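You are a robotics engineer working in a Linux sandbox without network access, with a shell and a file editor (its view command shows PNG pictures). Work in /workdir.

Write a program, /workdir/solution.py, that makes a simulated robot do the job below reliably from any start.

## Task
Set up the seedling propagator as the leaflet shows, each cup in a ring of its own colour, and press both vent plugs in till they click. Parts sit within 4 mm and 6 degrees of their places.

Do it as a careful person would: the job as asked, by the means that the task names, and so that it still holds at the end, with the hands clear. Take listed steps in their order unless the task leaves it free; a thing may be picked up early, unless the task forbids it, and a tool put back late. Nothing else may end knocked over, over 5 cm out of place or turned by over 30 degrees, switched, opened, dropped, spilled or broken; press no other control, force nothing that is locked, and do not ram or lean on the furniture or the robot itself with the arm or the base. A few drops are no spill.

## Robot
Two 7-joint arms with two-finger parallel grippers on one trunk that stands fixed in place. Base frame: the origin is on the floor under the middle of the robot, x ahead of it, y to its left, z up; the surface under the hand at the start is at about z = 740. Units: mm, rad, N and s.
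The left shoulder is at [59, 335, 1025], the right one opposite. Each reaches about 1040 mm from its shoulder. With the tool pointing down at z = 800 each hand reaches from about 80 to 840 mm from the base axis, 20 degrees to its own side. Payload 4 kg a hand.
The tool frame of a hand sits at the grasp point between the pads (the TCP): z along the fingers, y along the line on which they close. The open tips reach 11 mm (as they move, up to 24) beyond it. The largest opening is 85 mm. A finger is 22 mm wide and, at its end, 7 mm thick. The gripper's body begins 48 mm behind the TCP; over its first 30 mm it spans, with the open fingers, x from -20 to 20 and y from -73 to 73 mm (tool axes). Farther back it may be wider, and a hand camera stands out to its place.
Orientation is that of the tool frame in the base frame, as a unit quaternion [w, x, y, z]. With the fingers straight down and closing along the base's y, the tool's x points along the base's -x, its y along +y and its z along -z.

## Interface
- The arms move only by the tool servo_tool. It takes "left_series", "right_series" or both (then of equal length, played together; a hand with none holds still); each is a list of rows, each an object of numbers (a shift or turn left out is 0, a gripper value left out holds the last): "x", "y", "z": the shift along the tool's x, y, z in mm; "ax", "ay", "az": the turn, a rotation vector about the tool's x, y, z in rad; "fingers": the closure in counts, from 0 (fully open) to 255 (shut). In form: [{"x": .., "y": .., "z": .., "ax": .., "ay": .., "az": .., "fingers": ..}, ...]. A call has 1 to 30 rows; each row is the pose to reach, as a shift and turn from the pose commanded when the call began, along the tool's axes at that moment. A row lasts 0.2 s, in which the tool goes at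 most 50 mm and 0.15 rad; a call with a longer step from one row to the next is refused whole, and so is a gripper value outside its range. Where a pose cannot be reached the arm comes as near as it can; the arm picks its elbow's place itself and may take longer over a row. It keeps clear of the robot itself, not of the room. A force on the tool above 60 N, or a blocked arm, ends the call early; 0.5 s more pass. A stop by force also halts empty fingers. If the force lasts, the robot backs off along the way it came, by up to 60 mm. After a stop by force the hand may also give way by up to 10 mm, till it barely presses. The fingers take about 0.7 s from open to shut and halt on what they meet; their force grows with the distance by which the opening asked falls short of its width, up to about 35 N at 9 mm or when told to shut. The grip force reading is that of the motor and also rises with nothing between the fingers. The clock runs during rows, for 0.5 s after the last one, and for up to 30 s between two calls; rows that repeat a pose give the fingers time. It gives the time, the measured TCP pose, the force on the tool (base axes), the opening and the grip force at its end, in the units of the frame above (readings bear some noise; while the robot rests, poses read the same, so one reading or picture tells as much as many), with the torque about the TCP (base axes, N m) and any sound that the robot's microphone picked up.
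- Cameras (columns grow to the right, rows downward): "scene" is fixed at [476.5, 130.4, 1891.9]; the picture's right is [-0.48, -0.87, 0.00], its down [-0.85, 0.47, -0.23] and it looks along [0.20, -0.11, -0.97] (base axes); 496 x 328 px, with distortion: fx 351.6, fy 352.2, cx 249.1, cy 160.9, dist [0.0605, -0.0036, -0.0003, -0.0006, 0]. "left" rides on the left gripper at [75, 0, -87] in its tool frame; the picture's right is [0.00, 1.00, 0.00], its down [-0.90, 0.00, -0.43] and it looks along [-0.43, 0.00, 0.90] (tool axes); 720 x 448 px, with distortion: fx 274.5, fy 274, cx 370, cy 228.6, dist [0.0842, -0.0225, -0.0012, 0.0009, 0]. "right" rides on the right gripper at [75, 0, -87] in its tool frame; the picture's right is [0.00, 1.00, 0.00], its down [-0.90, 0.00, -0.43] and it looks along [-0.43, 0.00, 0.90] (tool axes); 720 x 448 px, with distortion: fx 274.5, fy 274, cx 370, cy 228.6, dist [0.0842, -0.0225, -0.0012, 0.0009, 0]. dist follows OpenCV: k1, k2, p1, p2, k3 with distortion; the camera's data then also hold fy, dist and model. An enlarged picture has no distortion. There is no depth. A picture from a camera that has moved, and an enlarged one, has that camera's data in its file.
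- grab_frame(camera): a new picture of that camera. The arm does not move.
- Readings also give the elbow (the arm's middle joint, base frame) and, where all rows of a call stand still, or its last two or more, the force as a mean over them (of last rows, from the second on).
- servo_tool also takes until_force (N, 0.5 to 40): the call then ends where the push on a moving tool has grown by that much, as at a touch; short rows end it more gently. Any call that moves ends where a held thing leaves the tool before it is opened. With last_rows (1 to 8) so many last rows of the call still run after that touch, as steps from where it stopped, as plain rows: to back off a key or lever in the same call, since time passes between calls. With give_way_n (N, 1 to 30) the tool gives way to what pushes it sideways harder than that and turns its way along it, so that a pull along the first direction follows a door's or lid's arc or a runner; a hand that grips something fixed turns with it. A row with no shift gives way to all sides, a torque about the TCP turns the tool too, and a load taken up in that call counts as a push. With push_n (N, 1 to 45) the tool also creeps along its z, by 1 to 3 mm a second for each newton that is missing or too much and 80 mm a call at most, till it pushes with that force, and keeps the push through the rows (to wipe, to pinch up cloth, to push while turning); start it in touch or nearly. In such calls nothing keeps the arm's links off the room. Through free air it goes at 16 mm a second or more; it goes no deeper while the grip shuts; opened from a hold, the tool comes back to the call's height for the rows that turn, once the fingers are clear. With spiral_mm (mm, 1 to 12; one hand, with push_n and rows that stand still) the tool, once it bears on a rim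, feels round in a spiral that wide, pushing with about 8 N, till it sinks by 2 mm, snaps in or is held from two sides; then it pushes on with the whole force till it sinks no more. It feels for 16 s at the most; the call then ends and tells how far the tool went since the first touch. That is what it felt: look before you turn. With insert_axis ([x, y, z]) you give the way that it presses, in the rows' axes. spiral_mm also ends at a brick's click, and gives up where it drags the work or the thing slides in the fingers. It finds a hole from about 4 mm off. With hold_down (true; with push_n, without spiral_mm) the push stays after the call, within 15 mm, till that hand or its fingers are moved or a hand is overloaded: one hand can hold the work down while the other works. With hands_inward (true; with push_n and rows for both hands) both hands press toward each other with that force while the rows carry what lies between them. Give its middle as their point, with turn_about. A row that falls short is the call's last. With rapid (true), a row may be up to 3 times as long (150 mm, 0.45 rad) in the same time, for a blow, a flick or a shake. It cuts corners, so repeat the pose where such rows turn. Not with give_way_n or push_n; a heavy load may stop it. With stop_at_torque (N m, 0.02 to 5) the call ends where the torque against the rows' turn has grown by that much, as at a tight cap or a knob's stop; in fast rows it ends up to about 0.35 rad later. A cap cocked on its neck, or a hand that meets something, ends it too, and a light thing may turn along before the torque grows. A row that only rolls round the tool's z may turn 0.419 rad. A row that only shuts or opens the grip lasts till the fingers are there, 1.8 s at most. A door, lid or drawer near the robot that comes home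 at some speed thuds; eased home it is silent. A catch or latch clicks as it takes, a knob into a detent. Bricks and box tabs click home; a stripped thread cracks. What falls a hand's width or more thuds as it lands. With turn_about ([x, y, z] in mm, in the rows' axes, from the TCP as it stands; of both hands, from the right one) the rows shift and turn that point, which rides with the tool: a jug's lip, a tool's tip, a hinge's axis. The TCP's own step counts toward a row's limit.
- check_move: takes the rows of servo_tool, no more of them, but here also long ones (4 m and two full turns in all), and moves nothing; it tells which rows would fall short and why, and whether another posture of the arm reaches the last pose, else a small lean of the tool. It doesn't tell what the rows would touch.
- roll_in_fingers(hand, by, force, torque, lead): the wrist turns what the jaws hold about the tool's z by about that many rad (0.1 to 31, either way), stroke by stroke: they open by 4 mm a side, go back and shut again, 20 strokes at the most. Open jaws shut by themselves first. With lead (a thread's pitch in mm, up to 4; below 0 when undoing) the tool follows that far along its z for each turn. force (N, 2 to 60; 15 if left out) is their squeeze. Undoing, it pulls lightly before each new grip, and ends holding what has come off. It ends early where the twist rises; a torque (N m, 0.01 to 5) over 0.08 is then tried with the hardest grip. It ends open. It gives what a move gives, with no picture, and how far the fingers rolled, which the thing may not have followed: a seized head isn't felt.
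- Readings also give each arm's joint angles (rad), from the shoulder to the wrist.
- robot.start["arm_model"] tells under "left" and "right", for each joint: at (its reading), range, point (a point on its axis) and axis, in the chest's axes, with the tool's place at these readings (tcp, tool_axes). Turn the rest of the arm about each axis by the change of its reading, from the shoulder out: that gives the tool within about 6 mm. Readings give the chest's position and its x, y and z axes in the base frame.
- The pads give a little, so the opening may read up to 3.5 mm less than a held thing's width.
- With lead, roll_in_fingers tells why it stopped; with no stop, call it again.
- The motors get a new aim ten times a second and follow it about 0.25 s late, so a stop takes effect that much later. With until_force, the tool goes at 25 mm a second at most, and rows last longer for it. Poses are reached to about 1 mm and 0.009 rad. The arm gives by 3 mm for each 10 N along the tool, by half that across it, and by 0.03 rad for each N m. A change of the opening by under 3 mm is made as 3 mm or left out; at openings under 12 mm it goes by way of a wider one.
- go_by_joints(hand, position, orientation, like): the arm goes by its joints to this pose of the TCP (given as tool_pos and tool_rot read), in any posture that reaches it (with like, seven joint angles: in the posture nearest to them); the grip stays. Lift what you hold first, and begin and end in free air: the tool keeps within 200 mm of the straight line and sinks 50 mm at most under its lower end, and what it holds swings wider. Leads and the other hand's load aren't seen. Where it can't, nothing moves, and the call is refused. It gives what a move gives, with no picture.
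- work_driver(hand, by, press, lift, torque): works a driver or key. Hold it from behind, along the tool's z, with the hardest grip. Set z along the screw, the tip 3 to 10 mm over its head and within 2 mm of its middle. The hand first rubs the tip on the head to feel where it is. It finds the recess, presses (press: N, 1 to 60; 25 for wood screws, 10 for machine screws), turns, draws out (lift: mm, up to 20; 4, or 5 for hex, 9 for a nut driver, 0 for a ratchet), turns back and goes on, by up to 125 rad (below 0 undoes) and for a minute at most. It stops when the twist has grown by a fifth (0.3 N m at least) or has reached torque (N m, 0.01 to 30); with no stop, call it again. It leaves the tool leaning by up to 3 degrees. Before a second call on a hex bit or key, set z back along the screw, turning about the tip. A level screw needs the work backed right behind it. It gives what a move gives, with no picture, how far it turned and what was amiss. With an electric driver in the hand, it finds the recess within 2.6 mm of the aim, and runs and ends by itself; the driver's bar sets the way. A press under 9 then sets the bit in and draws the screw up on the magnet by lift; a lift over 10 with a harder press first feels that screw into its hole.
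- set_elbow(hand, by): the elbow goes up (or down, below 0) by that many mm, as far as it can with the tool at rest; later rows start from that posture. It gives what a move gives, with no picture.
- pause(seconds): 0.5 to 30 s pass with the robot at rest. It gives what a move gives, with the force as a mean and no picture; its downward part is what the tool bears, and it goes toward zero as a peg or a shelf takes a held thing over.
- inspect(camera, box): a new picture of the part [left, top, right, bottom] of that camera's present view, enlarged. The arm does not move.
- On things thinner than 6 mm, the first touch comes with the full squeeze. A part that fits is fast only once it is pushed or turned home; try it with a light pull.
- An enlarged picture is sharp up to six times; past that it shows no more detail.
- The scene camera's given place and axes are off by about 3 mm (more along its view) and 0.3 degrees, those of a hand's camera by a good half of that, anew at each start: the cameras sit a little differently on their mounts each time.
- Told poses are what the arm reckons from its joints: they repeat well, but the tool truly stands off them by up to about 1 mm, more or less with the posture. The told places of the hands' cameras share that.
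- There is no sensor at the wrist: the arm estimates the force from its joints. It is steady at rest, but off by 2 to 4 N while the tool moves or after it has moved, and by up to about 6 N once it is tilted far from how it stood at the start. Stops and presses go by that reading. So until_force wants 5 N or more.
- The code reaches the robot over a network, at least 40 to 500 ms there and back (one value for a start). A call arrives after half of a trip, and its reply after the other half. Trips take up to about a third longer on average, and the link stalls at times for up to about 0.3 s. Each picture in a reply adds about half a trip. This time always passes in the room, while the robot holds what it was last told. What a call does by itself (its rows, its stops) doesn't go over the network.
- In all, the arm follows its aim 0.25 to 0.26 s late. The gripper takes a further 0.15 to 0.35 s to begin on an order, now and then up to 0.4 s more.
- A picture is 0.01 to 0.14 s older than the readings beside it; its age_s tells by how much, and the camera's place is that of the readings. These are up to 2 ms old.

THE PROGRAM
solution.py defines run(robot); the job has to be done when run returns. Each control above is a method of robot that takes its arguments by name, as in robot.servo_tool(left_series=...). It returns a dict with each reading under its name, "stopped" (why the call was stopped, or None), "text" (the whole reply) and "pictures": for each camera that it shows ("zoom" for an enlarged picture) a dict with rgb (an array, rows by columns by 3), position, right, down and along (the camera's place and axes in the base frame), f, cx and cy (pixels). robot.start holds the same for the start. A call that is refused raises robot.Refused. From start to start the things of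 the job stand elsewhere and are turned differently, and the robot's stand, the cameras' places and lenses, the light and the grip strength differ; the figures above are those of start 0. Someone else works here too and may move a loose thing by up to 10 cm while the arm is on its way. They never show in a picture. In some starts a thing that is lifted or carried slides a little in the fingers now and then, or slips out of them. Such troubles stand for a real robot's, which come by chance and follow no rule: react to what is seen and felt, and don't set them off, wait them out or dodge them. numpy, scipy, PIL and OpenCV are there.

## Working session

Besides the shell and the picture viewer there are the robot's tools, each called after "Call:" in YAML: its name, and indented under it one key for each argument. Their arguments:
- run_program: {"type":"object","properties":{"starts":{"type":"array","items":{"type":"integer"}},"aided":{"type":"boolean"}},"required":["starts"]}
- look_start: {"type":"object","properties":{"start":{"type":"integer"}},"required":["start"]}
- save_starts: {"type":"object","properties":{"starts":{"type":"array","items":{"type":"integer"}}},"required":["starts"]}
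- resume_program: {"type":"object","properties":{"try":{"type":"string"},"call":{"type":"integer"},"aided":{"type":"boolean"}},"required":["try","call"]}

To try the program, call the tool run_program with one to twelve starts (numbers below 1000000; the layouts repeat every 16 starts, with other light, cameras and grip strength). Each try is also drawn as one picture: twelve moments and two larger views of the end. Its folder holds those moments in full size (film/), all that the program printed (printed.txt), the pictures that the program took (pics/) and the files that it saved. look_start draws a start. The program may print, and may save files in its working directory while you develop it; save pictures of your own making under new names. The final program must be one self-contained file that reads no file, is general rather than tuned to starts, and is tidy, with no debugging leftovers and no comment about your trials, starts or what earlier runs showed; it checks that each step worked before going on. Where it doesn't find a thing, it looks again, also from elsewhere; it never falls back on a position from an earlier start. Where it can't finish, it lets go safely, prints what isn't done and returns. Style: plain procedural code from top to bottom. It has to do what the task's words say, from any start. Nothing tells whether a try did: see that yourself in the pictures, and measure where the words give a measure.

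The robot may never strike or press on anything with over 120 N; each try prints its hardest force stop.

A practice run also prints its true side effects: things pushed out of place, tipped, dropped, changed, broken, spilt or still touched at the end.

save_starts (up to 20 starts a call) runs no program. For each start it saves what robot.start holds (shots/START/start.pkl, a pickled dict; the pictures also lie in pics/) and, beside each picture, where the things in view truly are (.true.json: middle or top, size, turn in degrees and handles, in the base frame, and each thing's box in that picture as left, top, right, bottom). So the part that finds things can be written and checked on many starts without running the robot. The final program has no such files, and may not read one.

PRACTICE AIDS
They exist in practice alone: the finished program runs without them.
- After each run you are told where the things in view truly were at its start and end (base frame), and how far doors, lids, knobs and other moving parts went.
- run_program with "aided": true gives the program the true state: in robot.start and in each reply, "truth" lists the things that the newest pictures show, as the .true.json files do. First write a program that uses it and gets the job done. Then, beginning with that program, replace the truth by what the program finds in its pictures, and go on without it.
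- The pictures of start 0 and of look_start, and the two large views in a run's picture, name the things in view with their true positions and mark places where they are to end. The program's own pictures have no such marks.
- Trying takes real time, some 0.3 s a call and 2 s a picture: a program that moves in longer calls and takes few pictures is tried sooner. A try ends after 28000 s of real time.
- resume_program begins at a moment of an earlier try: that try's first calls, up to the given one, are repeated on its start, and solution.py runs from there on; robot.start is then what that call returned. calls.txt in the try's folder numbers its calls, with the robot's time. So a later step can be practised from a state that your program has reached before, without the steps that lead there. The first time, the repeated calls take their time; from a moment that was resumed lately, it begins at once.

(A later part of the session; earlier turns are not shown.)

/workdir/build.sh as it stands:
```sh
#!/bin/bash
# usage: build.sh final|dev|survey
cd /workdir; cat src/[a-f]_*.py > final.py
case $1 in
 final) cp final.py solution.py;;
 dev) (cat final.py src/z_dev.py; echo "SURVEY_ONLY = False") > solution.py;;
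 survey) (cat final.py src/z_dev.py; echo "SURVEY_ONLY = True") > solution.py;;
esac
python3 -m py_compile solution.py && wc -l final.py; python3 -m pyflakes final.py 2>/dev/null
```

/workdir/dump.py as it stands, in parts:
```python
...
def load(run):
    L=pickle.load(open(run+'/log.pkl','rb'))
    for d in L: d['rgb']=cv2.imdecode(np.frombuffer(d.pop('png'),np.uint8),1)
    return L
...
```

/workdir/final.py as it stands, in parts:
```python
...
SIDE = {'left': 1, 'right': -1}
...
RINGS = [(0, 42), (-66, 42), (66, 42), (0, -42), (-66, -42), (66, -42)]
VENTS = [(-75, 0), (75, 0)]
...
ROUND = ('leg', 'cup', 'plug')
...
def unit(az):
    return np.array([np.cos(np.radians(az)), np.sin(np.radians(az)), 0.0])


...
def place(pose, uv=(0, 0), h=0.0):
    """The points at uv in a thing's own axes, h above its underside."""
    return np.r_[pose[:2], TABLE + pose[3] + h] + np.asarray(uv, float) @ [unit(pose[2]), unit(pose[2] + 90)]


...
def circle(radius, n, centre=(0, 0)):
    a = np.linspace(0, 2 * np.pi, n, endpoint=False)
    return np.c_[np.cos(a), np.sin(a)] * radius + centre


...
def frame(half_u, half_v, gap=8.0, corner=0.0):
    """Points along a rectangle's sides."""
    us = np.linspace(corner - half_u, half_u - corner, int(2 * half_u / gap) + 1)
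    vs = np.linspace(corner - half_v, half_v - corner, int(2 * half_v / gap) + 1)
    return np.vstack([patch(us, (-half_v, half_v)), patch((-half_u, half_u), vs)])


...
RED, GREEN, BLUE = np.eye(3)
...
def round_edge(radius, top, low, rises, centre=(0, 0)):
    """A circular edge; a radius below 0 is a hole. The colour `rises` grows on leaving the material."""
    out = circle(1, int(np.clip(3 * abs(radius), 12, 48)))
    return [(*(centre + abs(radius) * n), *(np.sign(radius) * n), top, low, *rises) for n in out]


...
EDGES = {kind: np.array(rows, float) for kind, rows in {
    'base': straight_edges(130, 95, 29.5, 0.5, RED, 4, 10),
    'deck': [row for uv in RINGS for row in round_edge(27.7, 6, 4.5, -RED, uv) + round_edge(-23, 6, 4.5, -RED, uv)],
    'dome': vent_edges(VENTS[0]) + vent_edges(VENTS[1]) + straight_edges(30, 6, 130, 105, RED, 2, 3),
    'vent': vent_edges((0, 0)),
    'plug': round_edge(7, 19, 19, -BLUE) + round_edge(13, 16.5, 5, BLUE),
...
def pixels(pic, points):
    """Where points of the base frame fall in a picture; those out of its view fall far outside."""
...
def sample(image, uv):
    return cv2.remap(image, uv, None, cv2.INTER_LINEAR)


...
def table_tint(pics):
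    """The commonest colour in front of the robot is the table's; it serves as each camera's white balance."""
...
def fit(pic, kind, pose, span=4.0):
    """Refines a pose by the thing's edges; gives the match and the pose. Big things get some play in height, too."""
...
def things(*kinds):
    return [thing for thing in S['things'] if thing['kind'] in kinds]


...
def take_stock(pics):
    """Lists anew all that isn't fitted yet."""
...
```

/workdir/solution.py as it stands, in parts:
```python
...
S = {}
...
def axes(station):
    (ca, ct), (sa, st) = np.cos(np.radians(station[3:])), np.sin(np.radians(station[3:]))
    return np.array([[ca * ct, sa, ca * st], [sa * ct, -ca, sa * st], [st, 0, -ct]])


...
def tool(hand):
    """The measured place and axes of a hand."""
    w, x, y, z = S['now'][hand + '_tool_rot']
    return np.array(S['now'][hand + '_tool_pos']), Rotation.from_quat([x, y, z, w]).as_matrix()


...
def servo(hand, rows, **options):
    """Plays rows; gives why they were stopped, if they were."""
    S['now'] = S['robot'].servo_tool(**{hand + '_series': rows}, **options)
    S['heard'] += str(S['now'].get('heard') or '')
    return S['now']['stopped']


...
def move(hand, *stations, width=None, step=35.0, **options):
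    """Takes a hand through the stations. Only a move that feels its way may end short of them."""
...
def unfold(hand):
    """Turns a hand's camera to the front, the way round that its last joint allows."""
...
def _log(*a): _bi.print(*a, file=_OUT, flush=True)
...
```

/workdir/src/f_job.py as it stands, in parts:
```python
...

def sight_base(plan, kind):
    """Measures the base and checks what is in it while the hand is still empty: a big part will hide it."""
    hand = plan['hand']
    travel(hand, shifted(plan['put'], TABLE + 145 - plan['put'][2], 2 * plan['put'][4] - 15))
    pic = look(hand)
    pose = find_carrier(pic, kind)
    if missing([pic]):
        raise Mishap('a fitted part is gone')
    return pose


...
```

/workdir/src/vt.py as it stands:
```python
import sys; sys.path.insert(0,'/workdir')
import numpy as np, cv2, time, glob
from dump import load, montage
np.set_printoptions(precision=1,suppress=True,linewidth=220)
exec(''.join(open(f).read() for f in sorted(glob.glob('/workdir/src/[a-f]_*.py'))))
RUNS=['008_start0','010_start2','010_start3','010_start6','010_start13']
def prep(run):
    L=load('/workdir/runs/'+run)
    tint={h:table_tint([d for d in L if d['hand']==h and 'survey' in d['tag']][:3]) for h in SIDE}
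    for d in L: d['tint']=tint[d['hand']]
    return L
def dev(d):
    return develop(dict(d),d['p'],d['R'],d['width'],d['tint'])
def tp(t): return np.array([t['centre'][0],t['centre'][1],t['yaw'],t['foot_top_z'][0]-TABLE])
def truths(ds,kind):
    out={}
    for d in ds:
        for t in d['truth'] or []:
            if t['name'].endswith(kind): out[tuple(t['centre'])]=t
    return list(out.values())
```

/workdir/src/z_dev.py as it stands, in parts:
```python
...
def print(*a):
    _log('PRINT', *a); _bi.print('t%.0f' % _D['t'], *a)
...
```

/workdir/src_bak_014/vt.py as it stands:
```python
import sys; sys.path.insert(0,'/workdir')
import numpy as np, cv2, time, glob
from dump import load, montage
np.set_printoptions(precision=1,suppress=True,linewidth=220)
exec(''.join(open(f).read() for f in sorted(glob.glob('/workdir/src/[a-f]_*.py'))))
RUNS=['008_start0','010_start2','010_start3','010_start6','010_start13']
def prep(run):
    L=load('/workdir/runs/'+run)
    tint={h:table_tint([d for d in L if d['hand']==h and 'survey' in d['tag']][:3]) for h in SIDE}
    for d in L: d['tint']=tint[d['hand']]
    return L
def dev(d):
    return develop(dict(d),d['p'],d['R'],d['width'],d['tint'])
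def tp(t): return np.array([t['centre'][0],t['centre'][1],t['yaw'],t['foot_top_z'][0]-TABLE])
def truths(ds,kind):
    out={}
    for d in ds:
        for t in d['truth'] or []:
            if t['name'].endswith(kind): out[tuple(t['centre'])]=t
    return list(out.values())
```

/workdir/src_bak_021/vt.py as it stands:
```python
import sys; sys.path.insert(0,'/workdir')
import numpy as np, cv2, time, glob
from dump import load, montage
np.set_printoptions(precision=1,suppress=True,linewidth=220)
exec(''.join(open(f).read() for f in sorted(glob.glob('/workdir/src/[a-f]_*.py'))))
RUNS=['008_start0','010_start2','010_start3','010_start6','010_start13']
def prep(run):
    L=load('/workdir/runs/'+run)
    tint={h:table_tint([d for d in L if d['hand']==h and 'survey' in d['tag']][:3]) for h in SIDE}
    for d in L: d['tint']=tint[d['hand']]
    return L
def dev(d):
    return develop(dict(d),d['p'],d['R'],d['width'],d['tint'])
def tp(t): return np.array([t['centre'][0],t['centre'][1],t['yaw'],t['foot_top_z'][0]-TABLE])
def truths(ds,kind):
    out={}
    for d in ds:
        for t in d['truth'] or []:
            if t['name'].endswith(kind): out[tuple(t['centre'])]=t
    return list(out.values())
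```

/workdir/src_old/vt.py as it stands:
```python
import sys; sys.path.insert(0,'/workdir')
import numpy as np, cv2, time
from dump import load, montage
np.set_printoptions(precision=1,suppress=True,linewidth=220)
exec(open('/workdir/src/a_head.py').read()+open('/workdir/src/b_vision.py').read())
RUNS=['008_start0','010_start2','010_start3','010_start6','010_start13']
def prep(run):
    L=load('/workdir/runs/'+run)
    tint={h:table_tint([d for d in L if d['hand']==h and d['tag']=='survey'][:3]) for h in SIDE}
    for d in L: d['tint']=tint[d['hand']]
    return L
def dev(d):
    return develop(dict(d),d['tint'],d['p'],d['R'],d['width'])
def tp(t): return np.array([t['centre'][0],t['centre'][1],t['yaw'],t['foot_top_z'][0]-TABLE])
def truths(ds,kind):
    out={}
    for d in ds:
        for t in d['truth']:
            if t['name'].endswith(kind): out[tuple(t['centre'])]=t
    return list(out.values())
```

```bash
cd /workdir; cat > src/t17.py <<'E'
exec(open('/workdir/src/vt.py').read())
import pickle
from multiprocessing import Pool
EDGES['ring']=np.array(round_edge(27.7,6,4.5,-RED)+round_edge(-23,6,4.5,-RED),float)
def work(run):
    L=load(run); out={h:[] for h in SIDE}
    for i,d in enumerate(L):
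        if d['tint'] is None: d['tint']=next(e['tint'] for e in L[i:] if e['hand']==d['hand'] and e['tint'] is not None)
        pic=dev(d); feats=[]
        for t in d['truth']:
            if t['tilt']>1: continue
            p=tp(t)
            if t['name']=='vent plug' and p[3]<2: feats.append(('plug',np.r_[p[:3],0],17))
            if t['name']=='cup deck' and p[3]<2: feats+=[('ring',np.r_[place(p,uv)[:2],0,0],6) for uv in RINGS]
            if t['name']=='clear dome' and p[3]<2: feats+=[('vent',np.r_[place(p,uv)[:2],0,0],110) for uv in VENTS]
        for k,p,h in feats:
            uv=pixels(pic,place(p,h=h)[None,None])[0,0]
            if not(15<uv[0]<705 and 15<uv[1]<433) or np.linalg.norm(place(p,h=h)-pic['position'])>480: continue
            if sample(pic['free'],pixels(pic,place(p,circle(15,8),h)[None])).min()<1: continue
            m,q=fit(pic,k,p,10.0 if k!='ring' else 14)
            if m>0.45: out[d['hand']].append((*uv,*(pixels(pic,place(q,h=h)[None,None])[0,0]-uv),np.linalg.norm(place(p,h=h)-pic['position'])))
    return run,out
if __name__=='__main__':
    R=dict(Pool(8).map(work,sorted(glob.glob('runs/022*')+glob.glob('runs/016*'))))
    pickle.dump(R,open('lens.pkl','wb'))
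    np.set_printoptions(precision=2)
    for run,o in R.items():
        for h in SIDE:
            a=np.array(o[h]); x=(a[:,:2]-(370,228.6))/274.5; r2=(x*x).sum(1)
            A=np.zeros((2*len(a),5)); A[0::2,0]=1;A[1::2,1]=1
            A[0::2,2]=-x[:,1];A[1::2,2]=x[:,0]; A[0::2,3]=x[:,0];A[1::2,3]=x[:,1]; A[0::2,4]=x[:,0]*r2;A[1::2,4]=x[:,1]*r2
            b=a[:,2:4].ravel(); w=np.ones(len(b))
            for _ in range(5):
                c=np.linalg.lstsq(A*w[:,None],b*w,rcond=None)[0]; e=b-A@c; w=1/np.sqrt(1+(e/1.0)**2)
            print(run[5:],h[0],len(a),'shift px',c[:2],'roll deg %.2f  df %.2f%%  dk1 %.3f'%(np.degrees(c[2]/274.5),c[3]/2.745,c[4]/274.5),'mad %.2f'%np.median(abs(e)))
E
nproc; time python3 src/t17.py
```

```text
2
016_start38 l 29 shift px [-0.62  0.49] roll deg -0.06  df -0.74%  dk1 0.000 mad 0.26
016_start38 r 69 shift px [-2.48 -0.95] roll deg -0.24  df 0.48%  dk1 -0.003 mad 0.38
016_start40 l 37 shift px [0.39 2.  ] roll deg -0.06  df 1.70%  dk1 -0.002 mad 0.31
016_start40 r 74 shift px [-0.89 -3.82] roll deg -0.28  df 0.38%  dk1 -0.000 mad 0.34
016_start41 l 56 shift px [-2.03 -1.16] roll deg 0.10  df 0.17%  dk1 -0.001 mad 0.44
016_start41 r 58 shift px [ 1.02 -1.29] roll deg -0.00  df 0.29%  dk1 -0.001 mad 0.42
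016_start42 l 95 shift px [-1.95 -1.31] roll deg 0.15  df -0.54%  dk1 0.003 mad 0.26
016_start42 r 136 shift px [-1.38 -0.49] roll deg 0.06  df -0.30%  dk1 0.003 mad 0.23
016_start43 l 23 shift px [ 0.05 -0.6 ] roll deg 0.01  df 0.37%  dk1 -0.004 mad 0.35
016_start43 r 41 shift px [ 0.7  -1.79] roll deg 0.06  df 1.03%  dk1 -0.000 mad 0.55
016_start44 l 14 shift px [0.35 0.61] roll deg 0.07  df 0.63%  dk1 -0.000 mad 0.41
016_start44 r 58 shift px [0.2  0.58] roll deg -0.18  df 0.47%  dk1 -0.000 mad 0.30
016_start45 l 37 shift px [-1.33  0.72] roll deg -0.16  df -0.27%  dk1 -0.005 mad 0.42
016_start45 r 23 shift px [-1.53 -2.38] roll deg -0.09  df -1.88%  dk1 -0.004 mad 0.34
016_start46 l 14 shift px [-0.03  0.66] roll deg -0.04  df 0.78%  dk1 0.016 mad 0.37
016_start46 r 47 shift px [ 1.95 -0.36] roll deg -0.04  df -0.79%  dk1 0.001 mad 0.48
016_start47 l 34 shift px [-0.99 -0.73] roll deg -0.03  df 0.01%  dk1 0.003 mad 0.23
016_start47 r 43 shift px [ 0.32 -0.59] roll deg -0.12  df -0.11%  dk1 -0.004 mad 0.42
016_start48 l 24 shift px [ 1.   -2.27] roll deg -0.11  df 0.27%  dk1 0.001 mad 0.26
016_start48 r 67 shift px [-0.45  0.2 ] roll deg 0.12  df 0.49%  dk1 0.003 mad 0.35
016_start49 l 43 shift px [-2.7  -0.05] roll deg -0.12  df -0.05%  dk1 0.004 mad 0.43
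016_start49 r 35 shift px [-1.95  0.42] roll deg -0.03  df 0.09%  dk1 0.002 mad 0.49
016_start50 l 36 shift px [-1.09  0.29] roll deg -0.07  df 0.53%  dk1 0.005 mad 0.33
016_start50 r 32 shift px [-1.43 -2.32] roll deg -0.00  df -0.30%  dk1 0.004 mad 0.49
022_start63 l 33 shift px [-0.17 -1.14] roll deg 0.26  df -0.52%  dk1 -0.002 mad 0.36
022_start63 r 43 shift px [-2.14 -1.06] roll deg 0.03  df -0.33%  dk1 -0.002 mad 0.42
022_start64 l 17 shift px [0.36 1.44] roll deg -0.04  df -0.02%  dk1 0.001 mad 0.28
022_start64 r 64 shift px [-3.46 -0.03] roll deg 0.10  df -1.13%  dk1 0.002 mad 0.44
022_start65 l 58 shift px [-1.33  0.47] roll deg 0.02  df -0.59%  dk1 0.002 mad 0.37
022_start65 r 56 shift px [-1.69  0.69] roll deg -0.11  df -0.74%  dk1 -0.001 mad 0.31
022_start66 l 37 shift px [-2.23  0.46] roll deg 0.15  df -0.01%  dk1 -0.002 mad 0.21
022_start66 r 26 shift px [-0.3  -3.52] roll deg 0.05  df -1.75%  dk1 -0.001 mad 0.45
022_start67 l 48 shift px [0.48 1.54] roll deg -0.04  df -0.07%  dk1 -0.000 mad 0.24
022_start67 r 74 shift px [0.21 0.76] roll deg 0.10  df -1.43%  dk1 -0.006 mad 0.25
022_start68 l 16 shift px [-3.05 -0.2 ] roll deg -0.19  df -1.00%  dk1 -0.002 mad 0.33
022_start68 r 56 shift px [-1.67 -1.22] roll deg 0.08  df 0.08%  dk1 0.001 mad 0.41
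022_start73 l 59 shift px [-0.95  1.6 ] roll deg -0.12  df -0.25%  dk1 -0.000 mad 0.28
022_start73 r 57 shift px [-1.61 -0.98] roll deg -0.30  df -1.72%  dk1 -0.004 mad 0.38
022_start75 l 23 shift px [-1.58  1.14] roll deg -0.08  df -1.72%  dk1 -0.005 mad 0.31
022_start75 r 39 shift px [-1.32  1.01] roll deg -0.02  df 0.74%  dk1 -0.002 mad 0.58
022_start76 l 39 shift px [-2.95  0.46] roll deg -0.12  df -0.45%  dk1 0.002 mad 0.22
022_start76 r 74 shift px [-1.18  1.32] roll deg -0.15  df -0.62%  dk1 -0.002 mad 0.26
022_start79 l 34 shift px [-1.72 -1.06] roll deg 0.10  df -0.08%  dk1 0.004 mad 0.32
022_start79 r 49 shift px [-0.97  1.66] roll deg 0.10  df -0.79%  dk1 0.001 mad 0.26
real	0m25.926s
user	0m47.535s
sys	0m2.793s
```

```bash
cd /workdir; cat > src/x_noise.py <<'E'

def _run(robot):
    S.update(robot=robot, now=robot.start, things=[], tint={}, load=None, heard='', wary=True)
    for hand in SIDE: unfold(hand)
    h = 'left'; st = np.array([700., 60, 1000, 0, 40]); move(h, st)
    def show(tag, ref):
        p, R = tool(h); _log('N', tag, np.round(p - ref[0], 2).tolist(), np.round(np.degrees(Rotation.from_matrix(R @ ref[1].T).as_rotvec()), 2).tolist())
    R0 = axes(st)
    def rows(vs): return [dict(zip('xyz', (R0.T @ np.array(v, float)).tolist())) for v in vs]
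    for name, seq in (('z10', [[(0, 0, -10)], [(0, 0, 10)]] * 6), ('z10rep', [[(0, 0, -10)] * 3, [(0, 0, 10)] * 3] * 5), ('down2', [[(0, 0, -2)]] * 10), ('x0.3', [[(0.3, 0, 0)]] * 8),
                      ('zero', [[(0, 0, 0)]] * 4), ('slow', [[(0, 0, -k) for k in range(1, 11)], [(0, 0, k) for k in range(1, 11)]] * 4)):
        p, R = tool(h); cmd = p.copy()
        for vs in seq:
            servo(h, rows(vs)); cmd = cmd + vs[-1]; show(name, (cmd, R))
    _log('TEXT', S['now']['text'])
E
./build.sh dev; cat src/x_noise.py >> solution.py; python3 -m py_compile solution.py
```

```text
1012 final.py
```

Call:
run_program:
  starts: [63]
  aided: true

```text
start 63: the program ran to its end; ended at 83 s after 59 calls; force stops 0; side effects: none; picture: runs/023_start63/film.png
truly, at the start (base frame, mm): deck leg middle [661.0, 330.0, 762.0], turned 168.0 degrees; deck leg middle [624.0, 85.0, 762.0], turned 66.0 degrees; deck leg middle [646.0, 137.0, 762.0], turned 72.0 degrees; deck leg middle [541.0, 123.0, 762.0], turned 127.0 degrees; cup deck middle [829.0, -325.0, 756.0], turned -88.0 degrees; red seedling cup middle [534.0, -345.0, 782.0], turned -56.0 degrees; white seedling cup middle [626.0, -491.0, 782.0], turned -141.0 degrees; yellow seedling cup middle [671.0, -410.0, 782.0], turned 50.0 degrees; yellow seedling cup middle [610.0, -39.0, 782.0], turned 56.0 degrees; white seedling cup middle [655.0, -245.0, 782.0], turned -103.0 degrees; red seedling cup middle [599.0, -150.0, 782.0], turned -117.0 degrees; clear dome middle [817.0, 305.0, 805.0], turned -90.0 degrees; vent plug middle [539.0, 255.0, 749.0], turned 79.0 degrees; vent plug middle [597.0, -216.0, 749.0], turned -2.0 degrees
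truly, at the end (base frame, mm): deck leg middle [661.0, 330.0, 762.0], turned 168.0 degrees; deck leg middle [624.0, 85.0, 762.0], turned 66.0 degrees; deck leg middle [646.0, 137.0, 762.0], turned 72.0 degrees; deck leg middle [541.0, 123.0, 762.0], turned 127.0 degrees; cup deck middle [829.0, -325.0, 756.0], turned -88.0 degrees; red seedling cup middle [534.0, -345.0, 782.0], turned -56.0 degrees; white seedling cup middle [626.0, -491.0, 782.0], turned -141.0 degrees; yellow seedling cup middle [671.0, -410.0, 782.0], turned 50.0 degrees; yellow seedling cup middle [610.0, -39.0, 782.0], turned 56.0 degrees; white seedling cup middle [655.0, -245.0, 782.0], turned -103.0 degrees; red seedling cup middle [599.0, -150.0, 782.0], turned -117.0 degrees; clear dome middle [817.0, 305.0, 805.0], turned -90.0 degrees; vent plug middle [539.0, 255.0, 749.0], turned 79.0 degrees; vent plug middle [597.0, -216.0, 749.0], turned -2.0 degrees; propagator base middle [773.0, -45.0, 755.0], turned -90.0 degrees; leaflet middle [1053.0, 27.0, 873.0], turned -95.0 degrees
t83 calls 59 elbow-wall 1000000000 cpu 1
```

```bash
cd /workdir; grep -a "^N " runs/023*/log.txt | cut -c1-100; grep -a -A25 "^TEXT" runs/023*/log.txt | cut -c1-200 | head -30
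```

```text
N z10 [0.0, 0.4, 0.1] [0.0, 0.0, 0.0]
N z10 [0.4, 0.2, 0.3] [-0.15, -0.0, 0.07]
N z10 [0.6, 0.1, -0.1] [0.0, 0.0, 0.0]
N z10 [-0.1, 0.3, -0.2] [-0.15, -0.0, 0.07]
N z10 [0.1, 0.5, -0.4] [0.0, 0.0, 0.0]
N z10 [0.2, 0.1, 0.1] [-0.15, -0.0, 0.07]
N z10 [0.2, 0.3, -0.2] [0.04, 0.0, -0.11]
N z10 [0.1, 0.2, -0.3] [-0.15, -0.0, 0.07]
N z10 [0.1, 0.4, -0.4] [0.04, 0.0, -0.11]
N z10 [0.1, 0.6, -0.2] [-0.15, -0.0, 0.07]
N z10 [0.1, 0.6, 0.0] [0.0, 0.0, 0.0]
N z10 [-0.1, 0.4, 0.0] [0.0, 0.0, 0.0]
N z10rep [0.1, -0.5, 0.2] [-0.11, 0.0, -0.04]
N z10rep [0.3, -0.1, -0.5] [0.0, 0.0, 0.0]
N z10rep [-0.2, -0.3, 0.0] [0.0, 0.0, 0.0]
N z10rep [0.0, 0.0, -0.4] [0.0, 0.0, 0.0]
N z10rep [0.2, 0.0, 0.4] [-0.11, 0.0, -0.04]
N z10rep [-0.1, -0.1, -0.3] [0.0, 0.0, 0.0]
N z10rep [0.1, 0.1, -0.1] [0.0, 0.0, 0.0]
N z10rep [0.0, 0.0, -0.1] [0.0, 0.0, 0.0]
N z10rep [0.1, 0.2, 0.2] [0.0, 0.0, 0.0]
N z10rep [0.0, 0.1, -0.2] [0.0, 0.0, 0.0]
N down2 [0.0, -0.2, 0.6] [-0.11, 0.0, -0.04]
N down2 [-0.1, -0.2, 0.8] [0.0, 0.0, 0.0]
N down2 [0.1, -0.2, 0.2] [0.0, 0.0, 0.0]
N down2 [0.0, -0.2, 0.1] [0.0, 0.0, 0.0]
N down2 [-0.3, -0.3, 0.1] [0.0, 0.0, 0.0]
N down2 [0.0, -0.3, 0.0] [-0.11, 0.0, -0.04]
N down2 [0.0, -0.2, 0.1] [-0.11, 0.0, -0.04]
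N down2 [0.2, -0.2, -0.1] [0.0, 0.0, 0.0]
N down2 [0.1, -0.2, -0.3] [0.0, 0.0, 0.0]
N down2 [0.1, -0.3, 0.7] [0.0, 0.0, 0.0]
N x0.3 [-0.3, 0.1, -0.5] [0.0, 0.0, 0.0]
N x0.3 [-0.6, 0.1, -0.4] [0.0, 0.0, 0.0]
N x0.3 [0.2, 0.1, -0.6] [-0.11, 0.0, -0.04]
N x0.3 [-0.2, 0.0, -0.6] [0.0, 0.0, 0.0]
N x0.3 [-0.5, 0.0, -0.5] [0.0, 0.0, 0.0]
N x0.3 [-0.8, 0.0, -0.6] [0.0, 0.0, 0.0]
N x0.3 [0.1, 0.1, -0.6] [-0.11, 0.0, -0.04]
N x0.3 [-0.3, 0.0, -0.5] [0.0, 0.0, 0.0]
N zero [0.0, 0.0, 0.1] [0.0, 0.0, 0.0]
N zero [0.0, 0.0, 0.0] [0.0, 0.0, 0.0]
N zero [0.0, 0.0, 0.0] [0.0, 0.0, 0.0]
N zero [0.0, 0.0, 0.0] [0.0, 0.0, 0.0]
N slow [-0.4, 0.1, -0.3] [0.0, 0.0, 0.0]
N slow [0.0, 0.1, 0.4] [-0.11, 0.0, -0.04]
N slow [0.2, 0.4, -0.6] [0.0, 0.0, 0.0]
N slow [-0.4, 0.0, -0.3] [-0.11, 0.0, -0.04]
N slow [0.0, 0.6, 0.0] [0.0, 0.0, 0.0]
N slow [-0.4, 0.2, 0.1] [-0.11, 0.0, -0.04]
N slow [-0.2, 0.3, -0.5] [0.0, 0.0, 0.0]
N slow [0.1, 0.2, -0.6] [-0.11, 0.0, -0.04]
TEXT t: 83.4
left_tool_pos: [702.5, 60.5, 978.8]
left_tool_rot: [0.0, 0.94, 0.0, 0.342]
left_ft_force: [-0.4, -0.9, -1.7]
left_wrist_torque: [0.15, 0.05, 0.01]
left_gripper_width: 85.1
left_grip_force: 0.1
left_joint angles: [0.461, 0.625, -0.14, 1.452, 0.817, 0.599, -1.131]
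left_elbow: [281.9, 226.2, 1366.0]
right_tool_pos: [480.5, -369.9, 1000.0]
right_tool_rot: [-0.001, 0.977, -0.001, 0.215]
right_ft_force: [-0.7, 2.8, -2.2]
right_wrist_torque: [-0.41, -0.24, -0.1]
right_gripper_width: 85.1
right_grip_force: 0.1
right_joint angles: [-0.141, 0.059, 0.002, 2.059, -0.112, 0.599, 0.22]
right_elbow: [84.0, -339.1, 1445.0]
left joints allow a turn about the tool's z of: [4.363, -3.316]
chest position: [-0.0, -0.1, 1024.7]
chest axes: [[1.0, 0.0, 0.0], [0.0, 1.0, 0.0], [0.0, 0.0, 1.0]]
PRINT calls 59 elbow-wall 1000000000 cpu 1
```

```bash
cd /workdir; cat > src/t18.py <<'E'
exec(open('/workdir/src/vt.py').read())
from multiprocessing import Pool
def rot(v,az): return np.array([v[:2]@unit(az)[:2],v[:2]@unit(az+90)[:2],v[2]])
def work(run):
    L=load(run); out=[]
    for kind in ('deck','dome'):
        idx=[i for i,d in enumerate(L) if d['tag'].startswith('aim') and d['tag'].endswith(kind)]
        if not idx: continue
        i=idx[0]; s,far,near,aim=L[i-3:i+1]
        if not s['tag'].startswith('sight'): continue
        def err(d,k):
            t=tp(truths([d],k)[0]); 
            m,q=fit(dev(d),k,t,4.0); e=q-t; return rot(e,d['az'])
        b=err(s,'base'); f=err(far,kind); n=err(near,kind)
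        out.append((kind,run[5:],n-b,f-b))
    return out
if __name__=='__main__':
    R=sum(Pool(2).map(work,sorted(glob.glob('runs/01[456]*')+glob.glob('runs/022*'))),[])
    for kind in ('deck','dome'):
        A=np.array([np.r_[r[2],r[3]] for r in R if r[0]==kind])
        if kind=='dome':
            for r in R:
                if r[0]==kind: print(r[1],r[2],r[3])
        np.set_printoptions(precision=2); print(kind,len(A),'near-base | far-base  mean',A.mean(0),'sd',A.std(0)); np.set_printoptions(precision=1)
E
time python3 src/t18.py
```

```text
deck 29 near-base | far-base  mean [ 0.24  0.38 -0.06  0.36  0.63 -0.06] sd [1.12 0.84 0.47 1.   0.89 0.47]
014_start22 [ 0.5 -0.  -0.7] [ 0.7  0.2 -0.7]
014_start29 [-0.7  0.2 -0. ] [ 0.1  0.4 -0.1]
015_start32 [0.2 0.3 0.6] [1.1 0.8 0.7]
015_start33 [-0.4  0.1 -0.1] [-0.7  0.4 -0.1]
015_start34 [-1.1  0.3  0.2] [-0.9  0.4  0.2]
015_start35 [-0.7  0.3  0.3] [-0.3  0.2  0.4]
015_start36 [-0.8  0.5  0.4] [-0.4  0.6  0.4]
015_start37 [-0.2 -0.6  0.1] [ 0.5 -0.7  0.1]
015_start39 [-1.  -0.1 -0. ] [-0.   0.2  0.1]
016_start41 [-1.5  0.5  0. ] [-0.8  1.1  0. ]
016_start43 [-0.1 -1.   0.1] [ 0.3 -0.5  0.1]
016_start44 [-1.1  0.6 -0. ] [-1.4  0.5 -0. ]
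016_start45 [-0.2  0.1  0.6] [-0.   0.7  0.6]
016_start46 [-0.2  0.9 -0.4] [-0.8  0.7 -0.4]
016_start47 [-0.7 -0.6  0.2] [ 0.  -0.3  0.2]
016_start48 [-0.9 -0.3 -0. ] [ 0.  -0.1  0. ]
016_start49 [-1.8  0.1 -0.5] [-1.3  0.3 -0.4]
016_start50 [-0.5  0.3 -0.5] [ 0.2  0.2 -0.4]
022_start63 [ 0.8 -0.6  0.4] [ 0.9 -0.4  0.2]
022_start64 [-0.2 -1.1 -0.1] [-0.5 -0.7 -0.1]
022_start65 [ 0.1  0.8 -0.1] [ 0.2  1.  -0.1]
022_start66 [ 0.   0.2 -0.3] [ 0.   0.3 -0.4]
022_start68 [-2.3 -0.8  0.1] [-2.  -0.4  0.1]
022_start73 [-0.  -0.7 -0.1] [-0.2 -0.3 -0. ]
022_start75 [1.4 1.3 0.7] [0.5 1.5 0.7]
dome 25 near-base | far-base  mean [-0.46  0.02  0.03 -0.19  0.25  0.04] sd [0.8  0.59 0.34 0.73 0.56 0.34]
real	0m19.275s
user	0m32.659s
sys	0m4.798s
```

```bash
cd /workdir; for s in 63 64 66 68 73; do echo "== $s"; grep -a "^EXP dome" runs/022_start$s/log.txt | head -$([ $s = 66 ] && echo 9 || echo 40) | python3 -c "
import sys,re,collections
D=collections.defaultdict(str)
for l in sys.stdin:
    m=re.match(r'EXP dome off (\(.*?\)) step (\S+) short (\S+) true \[(.*?)\]',l); D[m[1]]+=('R' if float(m[3])>6 else 'i')+str([int(float(v)) for v in m[4].split()]).replace(' ','')+' '
for k in sorted(D): print('  ',k,D[k])
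"; done
```

```text
== 63
   (-2, 0) R[-3,1] i[-1,1] R[-2,2] R[-3,2] 
   (-3, 0) R[-2,1] R[-3,1] R[-3,1] R[-3,1] 
   (0, -2) R[0,-2] i[1,-1] i[0,-1] i[0,-1] 
   (0, -3) R[-1,-2] R[1,-3] i[0,-2] R[0,-3] 
   (0, 0) i[-1,1] i[0,2] i[-1,1] i[1,1] i[1,1] i[0,1] i[0,2] i[0,1] 
   (0, 2) R[0,4] R[0,4] R[0,4] R[-1,4] 
   (0, 3) R[-1,5] R[0,5] R[0,5] R[0,5] 
   (2, 0) R[3,1] R[3,1] i[2,1] i[2,1] 
   (3, 0) R[5,2] R[4,0] R[3,2] R[4,1] 
== 64
   (-2, 0) R[-3,1] R[-3,0] R[-3,-1] R[-3,-1] 
   (-3, 0) R[-4,-1] R[-4,0] R[-3,-1] R[-5,-1] 
   (0, -2) i[-1,-2] i[1,-2] R[0,-4] R[0,-5] 
   (0, -3) R[-1,-4] R[0,-4] R[0,-5] R[0,-5] 
   (0, 0) R[-2,0] i[-1,-1] i[-1,0] i[1,0] i[0,0] i[0,-1] i[0,-2] i[0,-2] 
   (0, 2) R[-2,3] R[0,3] i[1,2] i[1,1] 
   (0, 3) R[-2,4] R[0,4] R[0,3] R[0,3] 
   (2, 0) i[1,-1] i[2,0] i[2,-2] i[2,-1] 
   (3, 0) R[4,0] R[4,-1] R[4,0] R[3,-1] 
== 66
   (-2, 0) R[-3,0] 
   (-3, 0) R[-4,1] 
   (0, -3) R[0,-4] 
   (0, 0) i[0,2] i[0,0] 
   (0, 2) R[0,4] 
   (0, 3) R[0,5] 
   (2, 0) R[2,1] 
   (3, 0) R[4,1] 
== 68
   (-2, 0) i[-1,0] i[-1,0] i[-1,0] i[0,-1] 
   (-3, 0) i[-1,-1] i[-2,-1] R[-4,-1] i[-2,0] 
   (0, -2) R[2,-3] R[2,-4] R[0,-4] R[3,-3] 
   (0, -3) R[0,-5] R[1,-4] R[1,-2] R[3,-3] 
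   (0, 0) i[2,-1] i[1,-1] i[1,0] i[1,-1] R[2,-1] i[0,-1] i[1,0] R[3,0] 
   (0, 2) i[1,2] R[2,1] R[0,2] R[0,2] 
   (0, 3) R[1,4] R[0,3] R[1,3] R[2,3] 
   (2, 0) R[4,-1] R[4,-1] R[5,-1] R[5,-1] 
   (3, 0) R[5,0] R[5,-1] R[4,-1] R[4,-1] 
== 73
   (-2, 0) i[-1,0] R[-2,0] R[-4,0] R[-3,-1] 
   (-3, 0) R[-2,1] R[-3,1] R[-2,2] R[-4,-1] 
   (0, -2) R[1,-3] i[0,-1] R[-1,-3] R[0,-3] 
   (0, -3) i[0,-2] i[1,-2] R[-1,-4] R[1,-4] 
   (0, 0) i[0,1] i[0,0] i[0,1] i[0,0] i[1,1] R[-1,0] i[0,0] R[-1,0] 
   (0, 2) R[0,3] R[0,3] R[0,5] i[1,1] 
   (0, 3) R[0,5] R[1,5] R[-1,4] R[1,4] 
   (2, 0) R[3,0] R[4,1] i[1,0] i[2,-1] 
   (3, 0) R[4,1] R[3,1] R[4,2] i[3,-1] 
```

```bash
cd /workdir; cat > src/t19.py <<'E'
exec(open('/workdir/src/vt.py').read())
import pickle
from multiprocessing import Pool
def lens_errors(pics, kinds, least, dbg=False):
    rows = [np.c_[np.diag([70, 100, 100]), np.zeros(3)]]
    for thing in things(*kinds):
        kind, seen = thing['kind'], []
        for pic in pics:
            match, pose = fit(pic, kind, thing['pose'], 9.0)
            ray = place(pose, h=EDGES[kind][:, 4].mean()) - pic['position']
            if match > least:
                shifts = np.c_[pic['along'], pic['right'], pic['down']] * (ray @ pic['along'])
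                seen.append(np.c_[shifts - np.outer(ray / ray[2], shifts[2]), -place(pose)][:2])
        if seen: rows += list(seen - np.mean(seen, 0))
    rows = np.vstack(rows); w=np.ones(len(rows))
    for _ in range(5):
        errors = np.linalg.lstsq(rows[:, :3]*w[:,None], rows[:, 3]*w, rcond=None)[0]
        w[3:] = 1/np.hypot(1, (rows[:, :3] @ errors - rows[:, 3])[3:]/0.7)
    return errors, len(rows)//2, np.median(abs(rows[3:, :3] @ errors - rows[3:, 3]))
def work(run):
    L=load(run)[:6]
    for h in SIDE:
        t=table_tint([d for d in L if d['hand']==h])
        for d in L:
            if d['hand']==h: d['tint']=t
    pics=[dev(d) for d in L]; S.update(things=[]); take_stock(pics); out={}
    for h in SIDE:
        t0=time.process_time(); out[h]=[lens_errors([p for p in pics if p['hand']==h],k,l) for k,l in ((ROUND,0.35),(('cup','plug'),0.3))]
    return run,out,time.process_time()-t0
if __name__=='__main__':
    T=pickle.load(open('lens.pkl','rb')); E=[]
    for run,o,dt in Pool(2).map(work,list(T)):
        for h in SIDE:
            a=np.array(T[run][h]); x=(a[:,:2]-(370,228.6))/274.5
            A=np.zeros((2*len(a),4)); A[0::2,1]=1;A[1::2,2]=1;A[0::2,3]=-x[:,1];A[1::2,3]=x[:,0]; A[0::2,0]=x[:,0]/100*274.5;A[1::2,0]=x[:,1]/100*274.5
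            c=np.linalg.lstsq(A,a[:,2:4].ravel(),rcond=None)[0][:3]
            est=[e[0]*(100,-274.5,-274.5) for e in o[h]]; E.append([c,*[e-c for e in est]])
            if len(E)<21: print(run[5:],h[0],c,est[0],o[h][0][1],'%.2f'%o[h][0][2],est[1],'%.1fs'%dt)
    np.set_printoptions(precision=2); print(np.mean(E,0),np.std(E,0))
E
time python3 src/t19.py
```

```text
016_start38 l [-0.7 -0.6  0.5] [-0.5 -0.   0.1] 12 0.00 [-0.4  0.  -0. ] 0.3s
016_start38 r [ 0.3 -2.8 -0.9] [ 0.6 -0.1 -1. ] 21 0.47 [ 0.6  0.  -0.7] 0.3s
016_start40 l [1.8 0.5 2.2] [ 1.7 -0.   0. ] 16 0.10 [ 1.5  0.  -0.1] 0.2s
016_start40 r [ 0.4 -0.9 -4. ] [ 0.6 -0.1 -0.4] 21 0.45 [ 0.6 -0.1 -0.4] 0.2s
016_start41 l [ 0.1 -2.2 -1.2] [ 0.2  0.1 -0.1] 20 0.30 [ 0.1  0.  -0.2] 0.2s
016_start41 r [ 0.2  1.2 -1.4] [ 0.4 -0.2 -0.7] 19 0.21 [ 0.4 -0.2 -0.7] 0.2s
016_start42 l [-0.4 -2.  -1.4] [-0.1  0.  -0.3] 19 0.18 [-0.2  0.  -0.2] 0.2s
016_start42 r [-0.2 -1.4 -0.5] [-0.   0.2 -0.7] 18 0.21 [-0.   0.2 -0.6] 0.2s
016_start43 l [ 0.2  0.  -0.7] [ 0.3 -0.1 -0.4] 19 0.18 [ 0.  -0.1  0.2] 0.2s
016_start43 r [ 1.1  0.8 -1.9] [1.6 0.2 0.4] 22 0.27 [ 1.6  0.  -0.3] 0.2s
016_start44 l [0.6 0.6 0.7] [ 0.6 -0.  -0. ] 12 0.00 [ 0.5 -0.  -0. ] 0.2s
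016_start44 r [0.5 0.3 0.6] [ 0.6  0.1 -0.1] 18 0.50 [0.5 0.2 0.1] 0.2s
016_start45 l [-0.7 -1.2  0.8] [ 0.1 -0.1  0. ] 16 0.04 [ 0.2  0.  -0.2] 0.2s
016_start45 r [-2.4 -1.4 -2.6] [-0.8  0.  -0.3] 18 0.26 [-0.8  0.  -0.3] 0.2s
016_start46 l [ 1.6 -0.1  0.6] [ 1.   0.  -0.2] 15 0.06 [ 1.   0.  -0.1] 0.2s
016_start46 r [-0.8  2.3 -0.5] [ 0.1  0.  -0. ] 23 0.23 [0.1 0.1 0.4] 0.2s
016_start47 l [ 0.4 -1.1 -0.7] [ 0.4 -0.1  0.3] 13 0.02 [ 0.5 -0.   0.1] 0.2s
016_start47 r [-0.5  0.4 -0.6] [ 0.1 -0.  -0. ] 21 0.36 [0.2 0.  0.2] 0.2s
016_start48 l [ 0.3  1.1 -2.3] [ 0.3 -0.  -0. ] 16 0.02 [ 0.3 -0.  -0. ] 0.2s
016_start48 r [ 0.8 -0.6  0.2] [0.8 0.2 0. ] 20 0.37 [0.8 0.2 0. ] 0.2s
[[-0.23 -0.99 -0.25]
 [ 0.35  1.    0.22]
 [ 0.32  1.    0.22]] [[0.95 1.31 1.41]
 [0.48 1.32 1.4 ]
 [0.5  1.31 1.38]]
real	3m24.037s
user	5m55.966s
sys	0m18.502s
```

```bash
cd /workdir; cat > src/t20.py <<'E'
exec(open('/workdir/src/vt.py').read())
import pickle,collections
from multiprocessing import Pool
def focus_error(pics):
    scales = np.arange(0.97, 1.03, 0.001)
    discord = 50 * abs(scales - 1)
    for thing in things(*ROUND):
        places = []
        for pic in pics:
            match, pose = fit(pic, thing['kind'], thing['pose'], 9.0)
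            ray = place(pose, h=EDGES[thing['kind']][:, 4].mean()) - pic['position']
            rays = ray + np.outer(scales - 1, pic['along']) * (ray @ pic['along'])
            if match > 0.3: places.append(pic['position'] + rays * ray[2] / rays[:, 2:])
        if places: discord += np.linalg.norm(places - np.mean(places, 0), axis=-1).sum(0)
    return scales[discord.argmin()]
B0=EDGES['base'].copy()
def work(run):
    L=load(run)
    for h in SIDE:
        t=table_tint([d for d in L[:6] if d['hand']==h])
        for d in L:
            if d['hand']==h: d['tint']=t
    pics=[dev(d) for d in L[:6]]; 
    S['things']=[dict(kind=k,pose=np.r_[tp(t)[:2]+2,0,0]) for k in ROUND for t in truths(L[:6],k if k!='cup' else 'seedling cup')]
    F={h:focus_error([p for p in pics if p['hand']==h]) for h in SIDE}; out=[]; rng=np.random.default_rng(0)
    for i,d in enumerate(L):
        tag=d['tag'].replace('/look','')
        if tag.split()[0] not in('aim','seated','sight_base') or tag.split()[1] in('cup',) or tag=='aim plug' or not truths([d],'base'): continue
        if i%2 and tag.split()[1] in('plug',): continue
        pic=dev(d); t=tp(truths([d],'base')[0]); t[3]=0; st=t+np.r_[rng.uniform(-2,2,2),rng.uniform(-.5,.5),0]; row=[]
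        if tag=='aim deck':
            q=tp(truths([d],'cup deck')[0]); m=np.ones_like(pic['free'])
            cv2.fillConvexPoly(m,cv2.convexHull(pixels(pic,place(q,frame(113,78),3)).round().astype(np.int32)),0); pic['free']=pic['free']*m
        for f,c in ((1,1),(F[d['hand']],1),(1,0.3),(F[d['hand']],0.3),(F[d['hand']],0.12)):
            EDGES['base']=B0*np.r_[np.ones(6),c,c,c]; p=dict(pic,f=pic['f']*f,fy=pic['fy']*f)
            m,q=fit(p,'base',st,6.0); e=q-t; row.append((m,e[:2]@unit(d['az'])[:2],e[:2]@unit(d['az']+90)[:2],e[2]))
        out.append((tag,run[5:],i,row))
    return out,F
if __name__=='__main__':
    T=pickle.load(open('lens.pkl','rb')); runs=[r for r in T if r[-2:] not in('65','66','75')]; res=Pool(2).map(work,runs); R=sum([r[0] for r in res],[])
    pickle.dump((R,dict(zip(runs,[r[1] for r in res]))),open('basefit.pkl','wb'))
    np.set_printoptions(precision=2)
    for tag in sorted({r[0] for r in R}):
        A=np.array([r[3] for r in R if r[0]==tag]); print(tag,len(A))
        for v in range(A.shape[1]): print('   V%d match min %.2f med %.2f'%(v,A[:,v,0].min(),np.median(A[:,v,0])),'mean',A[:,v,1:].mean(0),'sd',A[:,v,1:].std(0),'max',abs(A[:,v,1:]).max(0))
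    print(' '.join('%s:%.1f/%.1f'%(r[-2:],100*(f[1]['left']-1),100*(f[1]['right']-1)) for r,f in zip(runs,res)))
E
time python3 src/t20.py
```

```text
aim deck 21
   V0 match min 0.59 med 0.69 mean [0.33 0.51 0.18] sd [1.31 1.94 0.21] max [3.12 4.57 0.55]
   V1 match min 0.62 med 0.69 mean [0.75 1.09 0.21] sd [1.2  1.58 0.19] max [3.32 3.76 0.55]
   V2 match min 0.32 med 0.41 mean [0.24 0.52 0.17] sd [1.4  2.09 0.22] max [3.12 4.79 0.5 ]
   V3 match min 0.37 med 0.41 mean [0.73 1.11 0.2 ] sd [1.21 1.61 0.18] max [3.22 3.86 0.5 ]
   V4 match min 0.17 med 0.22 mean [0.56 1.05 0.19] sd [1.27 1.8  0.2 ] max [3.22 4.68 0.5 ]
aim dome 13
   V0 match min 0.52 med 0.56 mean [0.85 0.78 0.1 ] sd [1.28 1.16 0.3 ] max [3.14 2.86 0.71]
   V1 match min 0.52 med 0.56 mean [0.83 0.66 0.11] sd [1.17 1.21 0.29] max [2.54 2.96 0.57]
   V2 match min 0.25 med 0.27 mean [0.75 0.77 0.14] sd [1.12 1.18 0.25] max [2.14 3.06 0.57]
   V3 match min 0.25 med 0.27 mean [0.92 0.79 0.14] sd [1.2  1.23 0.26] max [2.84 3.26 0.57]
   V4 match min 0.12 med 0.13 mean [0.93 0.79 0.12] sd [1.2  1.18 0.26] max [2.84 3.16 0.57]
aim leg 74
   V0 match min 0.46 med 0.67 mean [0.79 0.53 0.14] sd [1.67 1.36 0.29] max [4.83 2.93 1.82]
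   V1 match min 0.50 med 0.67 mean [0.76 0.5  0.13] sd [1.61 1.4  0.28] max [5.13 3.72 1.82]
   V2 match min 0.25 med 0.38 mean [0.71 0.61 0.1 ] sd [1.7  1.24 0.2 ] max [4.83 2.93 0.57]
   V3 match min 0.27 med 0.38 mean [0.7  0.55 0.08] sd [1.64 1.38 0.2 ] max [5.13 4.92 0.57]
   V4 match min 0.14 med 0.20 mean [0.59 0.59 0.08] sd [1.66 1.4  0.18] max [5.13 4.92 0.57]
seated deck 16
   V0 match min 0.67 med 0.71 mean [1.53 0.77 0.18] sd [1.36 1.23 0.2 ] max [3.75 2.66 0.52]
   V1 match min 0.69 med 0.71 mean [1.61 0.81 0.18] sd [1.33 1.25 0.18] max [3.95 2.66 0.6 ]
   V2 match min 0.28 med 0.43 mean [1.22 0.51 0.18] sd [1.54 1.41 0.18] max [3.75 2.66 0.56]
   V3 match min 0.41 med 0.43 mean [1.6  0.78 0.18] sd [1.33 1.22 0.19] max [3.85 2.66 0.56]
   V4 match min 0.22 med 0.23 mean [1.6  0.78 0.18] sd [1.33 1.21 0.19] max [3.85 2.66 0.56]
seated dome 13
   V0 match min 0.46 med 0.51 mean [0.65 0.9  0.17] sd [1.29 1.26 0.21] max [2.63 3.58 0.48]
   V1 match min 0.46 med 0.51 mean [0.89 0.89 0.17] sd [1.21 1.28 0.23] max [2.93 3.59 0.57]
   V2 match min 0.22 med 0.25 mean [0.68 0.93 0.14] sd [1.31 1.29 0.23] max [2.63 3.68 0.48]
   V3 match min 0.22 med 0.25 mean [0.87 0.9  0.15] sd [1.2  1.28 0.22] max [2.93 3.59 0.53]
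   V4 match min 0.10 med 0.12 mean [0.89 0.91 0.15] sd [1.21 1.27 0.22] max [2.93 3.59 0.53]
seated leg 74
   V0 match min 0.38 med 0.69 mean [0.34 0.64 0.09] sd [1.3  1.33 0.24] max [3.55 3.8  0.76]
   V1 match min 0.62 med 0.69 mean [0.49 0.64 0.09] sd [1.28 1.33 0.23] max [3.75 2.89 0.72]
   V2 match min 0.20 med 0.40 mean [0.28 0.65 0.09] sd [1.34 1.3  0.22] max [4.26 3.82 0.59]
   V3 match min 0.34 med 0.40 mean [0.43 0.62 0.09] sd [1.31 1.31 0.21] max [3.76 2.8  0.48]
   V4 match min 0.18 med 0.21 mean [0.39 0.55 0.1 ] sd [1.31 1.48 0.19] max [3.76 5.26 0.48]
seated plug 25
   V0 match min 0.32 med 0.37 mean [0.38 0.72 0.15] sd [1.24 1.5  0.24] max [3.11 4.04 0.61]
   V1 match min 0.32 med 0.37 mean [0.46 0.69 0.16] sd [1.15 1.53 0.25] max [2.84 3.79 0.65]
   V2 match min 0.14 med 0.15 mean [0.4  0.78 0.14] sd [1.25 1.46 0.24] max [3.2  4.04 0.56]
   V3 match min 0.14 med 0.16 mean [0.5  0.72 0.14] sd [1.18 1.48 0.24] max [3.16 3.79 0.56]
   V4 match min 0.06 med 0.07 mean [0.52 0.75 0.14] sd [1.19 1.45 0.24] max [3.16 3.65 0.56]
sight_base deck 18
   V0 match min 0.47 med 0.69 mean [0.82 0.44 0.21] sd [1.29 1.38 0.16] max [3.27 2.83 0.59]
   V1 match min 0.66 med 0.69 mean [1.21 0.65 0.18] sd [1.29 1.3  0.19] max [3.37 2.83 0.54]
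   V2 match min 0.27 med 0.40 mean [0.83 0.71 0.18] sd [1.25 1.59 0.16] max [3.07 4.43 0.45]
   V3 match min 0.38 med 0.41 mean [1.2  0.64 0.18] sd [1.29 1.28 0.18] max [3.27 2.73 0.45]
   V4 match min 0.20 med 0.22 mean [1.23 0.65 0.17] sd [1.31 1.29 0.18] max [3.37 2.73 0.45]
sight_base dome 13
   V0 match min 0.61 med 0.67 mean [0.71 0.7  0.12] sd [1.03 1.27 0.24] max [2.79 3.5  0.43]
   V1 match min 0.61 med 0.67 mean [0.81 0.67 0.13] sd [0.95 1.26 0.23] max [2.39 3.4  0.43]
   V2 match min 0.34 med 0.40 mean [0.66 0.65 0.18] sd [1.05 1.24 0.23] max [2.89 3.4  0.47]
   V3 match min 0.34 med 0.40 mean [0.71 0.65 0.16] sd [0.95 1.25 0.22] max [2.29 3.4  0.43]
   V4 match min 0.18 med 0.21 mean [0.7  0.62 0.18] sd [0.95 1.26 0.22] max [2.29 3.4  0.47]
38:-0.4/0.7 40:1.6/0.7 41:0.3/0.3 42:-0.1/0.0 43:0.2/1.5 44:0.7/0.5 45:0.3/-0.8 46:1.1/0.0 47:0.6/0.0 48:0.4/0.9 49:0.4/0.4 50:0.7/0.5 63:-0.3/0.3 64:0.2/-0.1 67:0.1/-1.1 68:-0.6/0.6 73:0.1/-0.8 76:0.1/-0.3 79:0.1/-0.2
real	1m2.874s
user	1m51.189s
sys	0m12.792s
```

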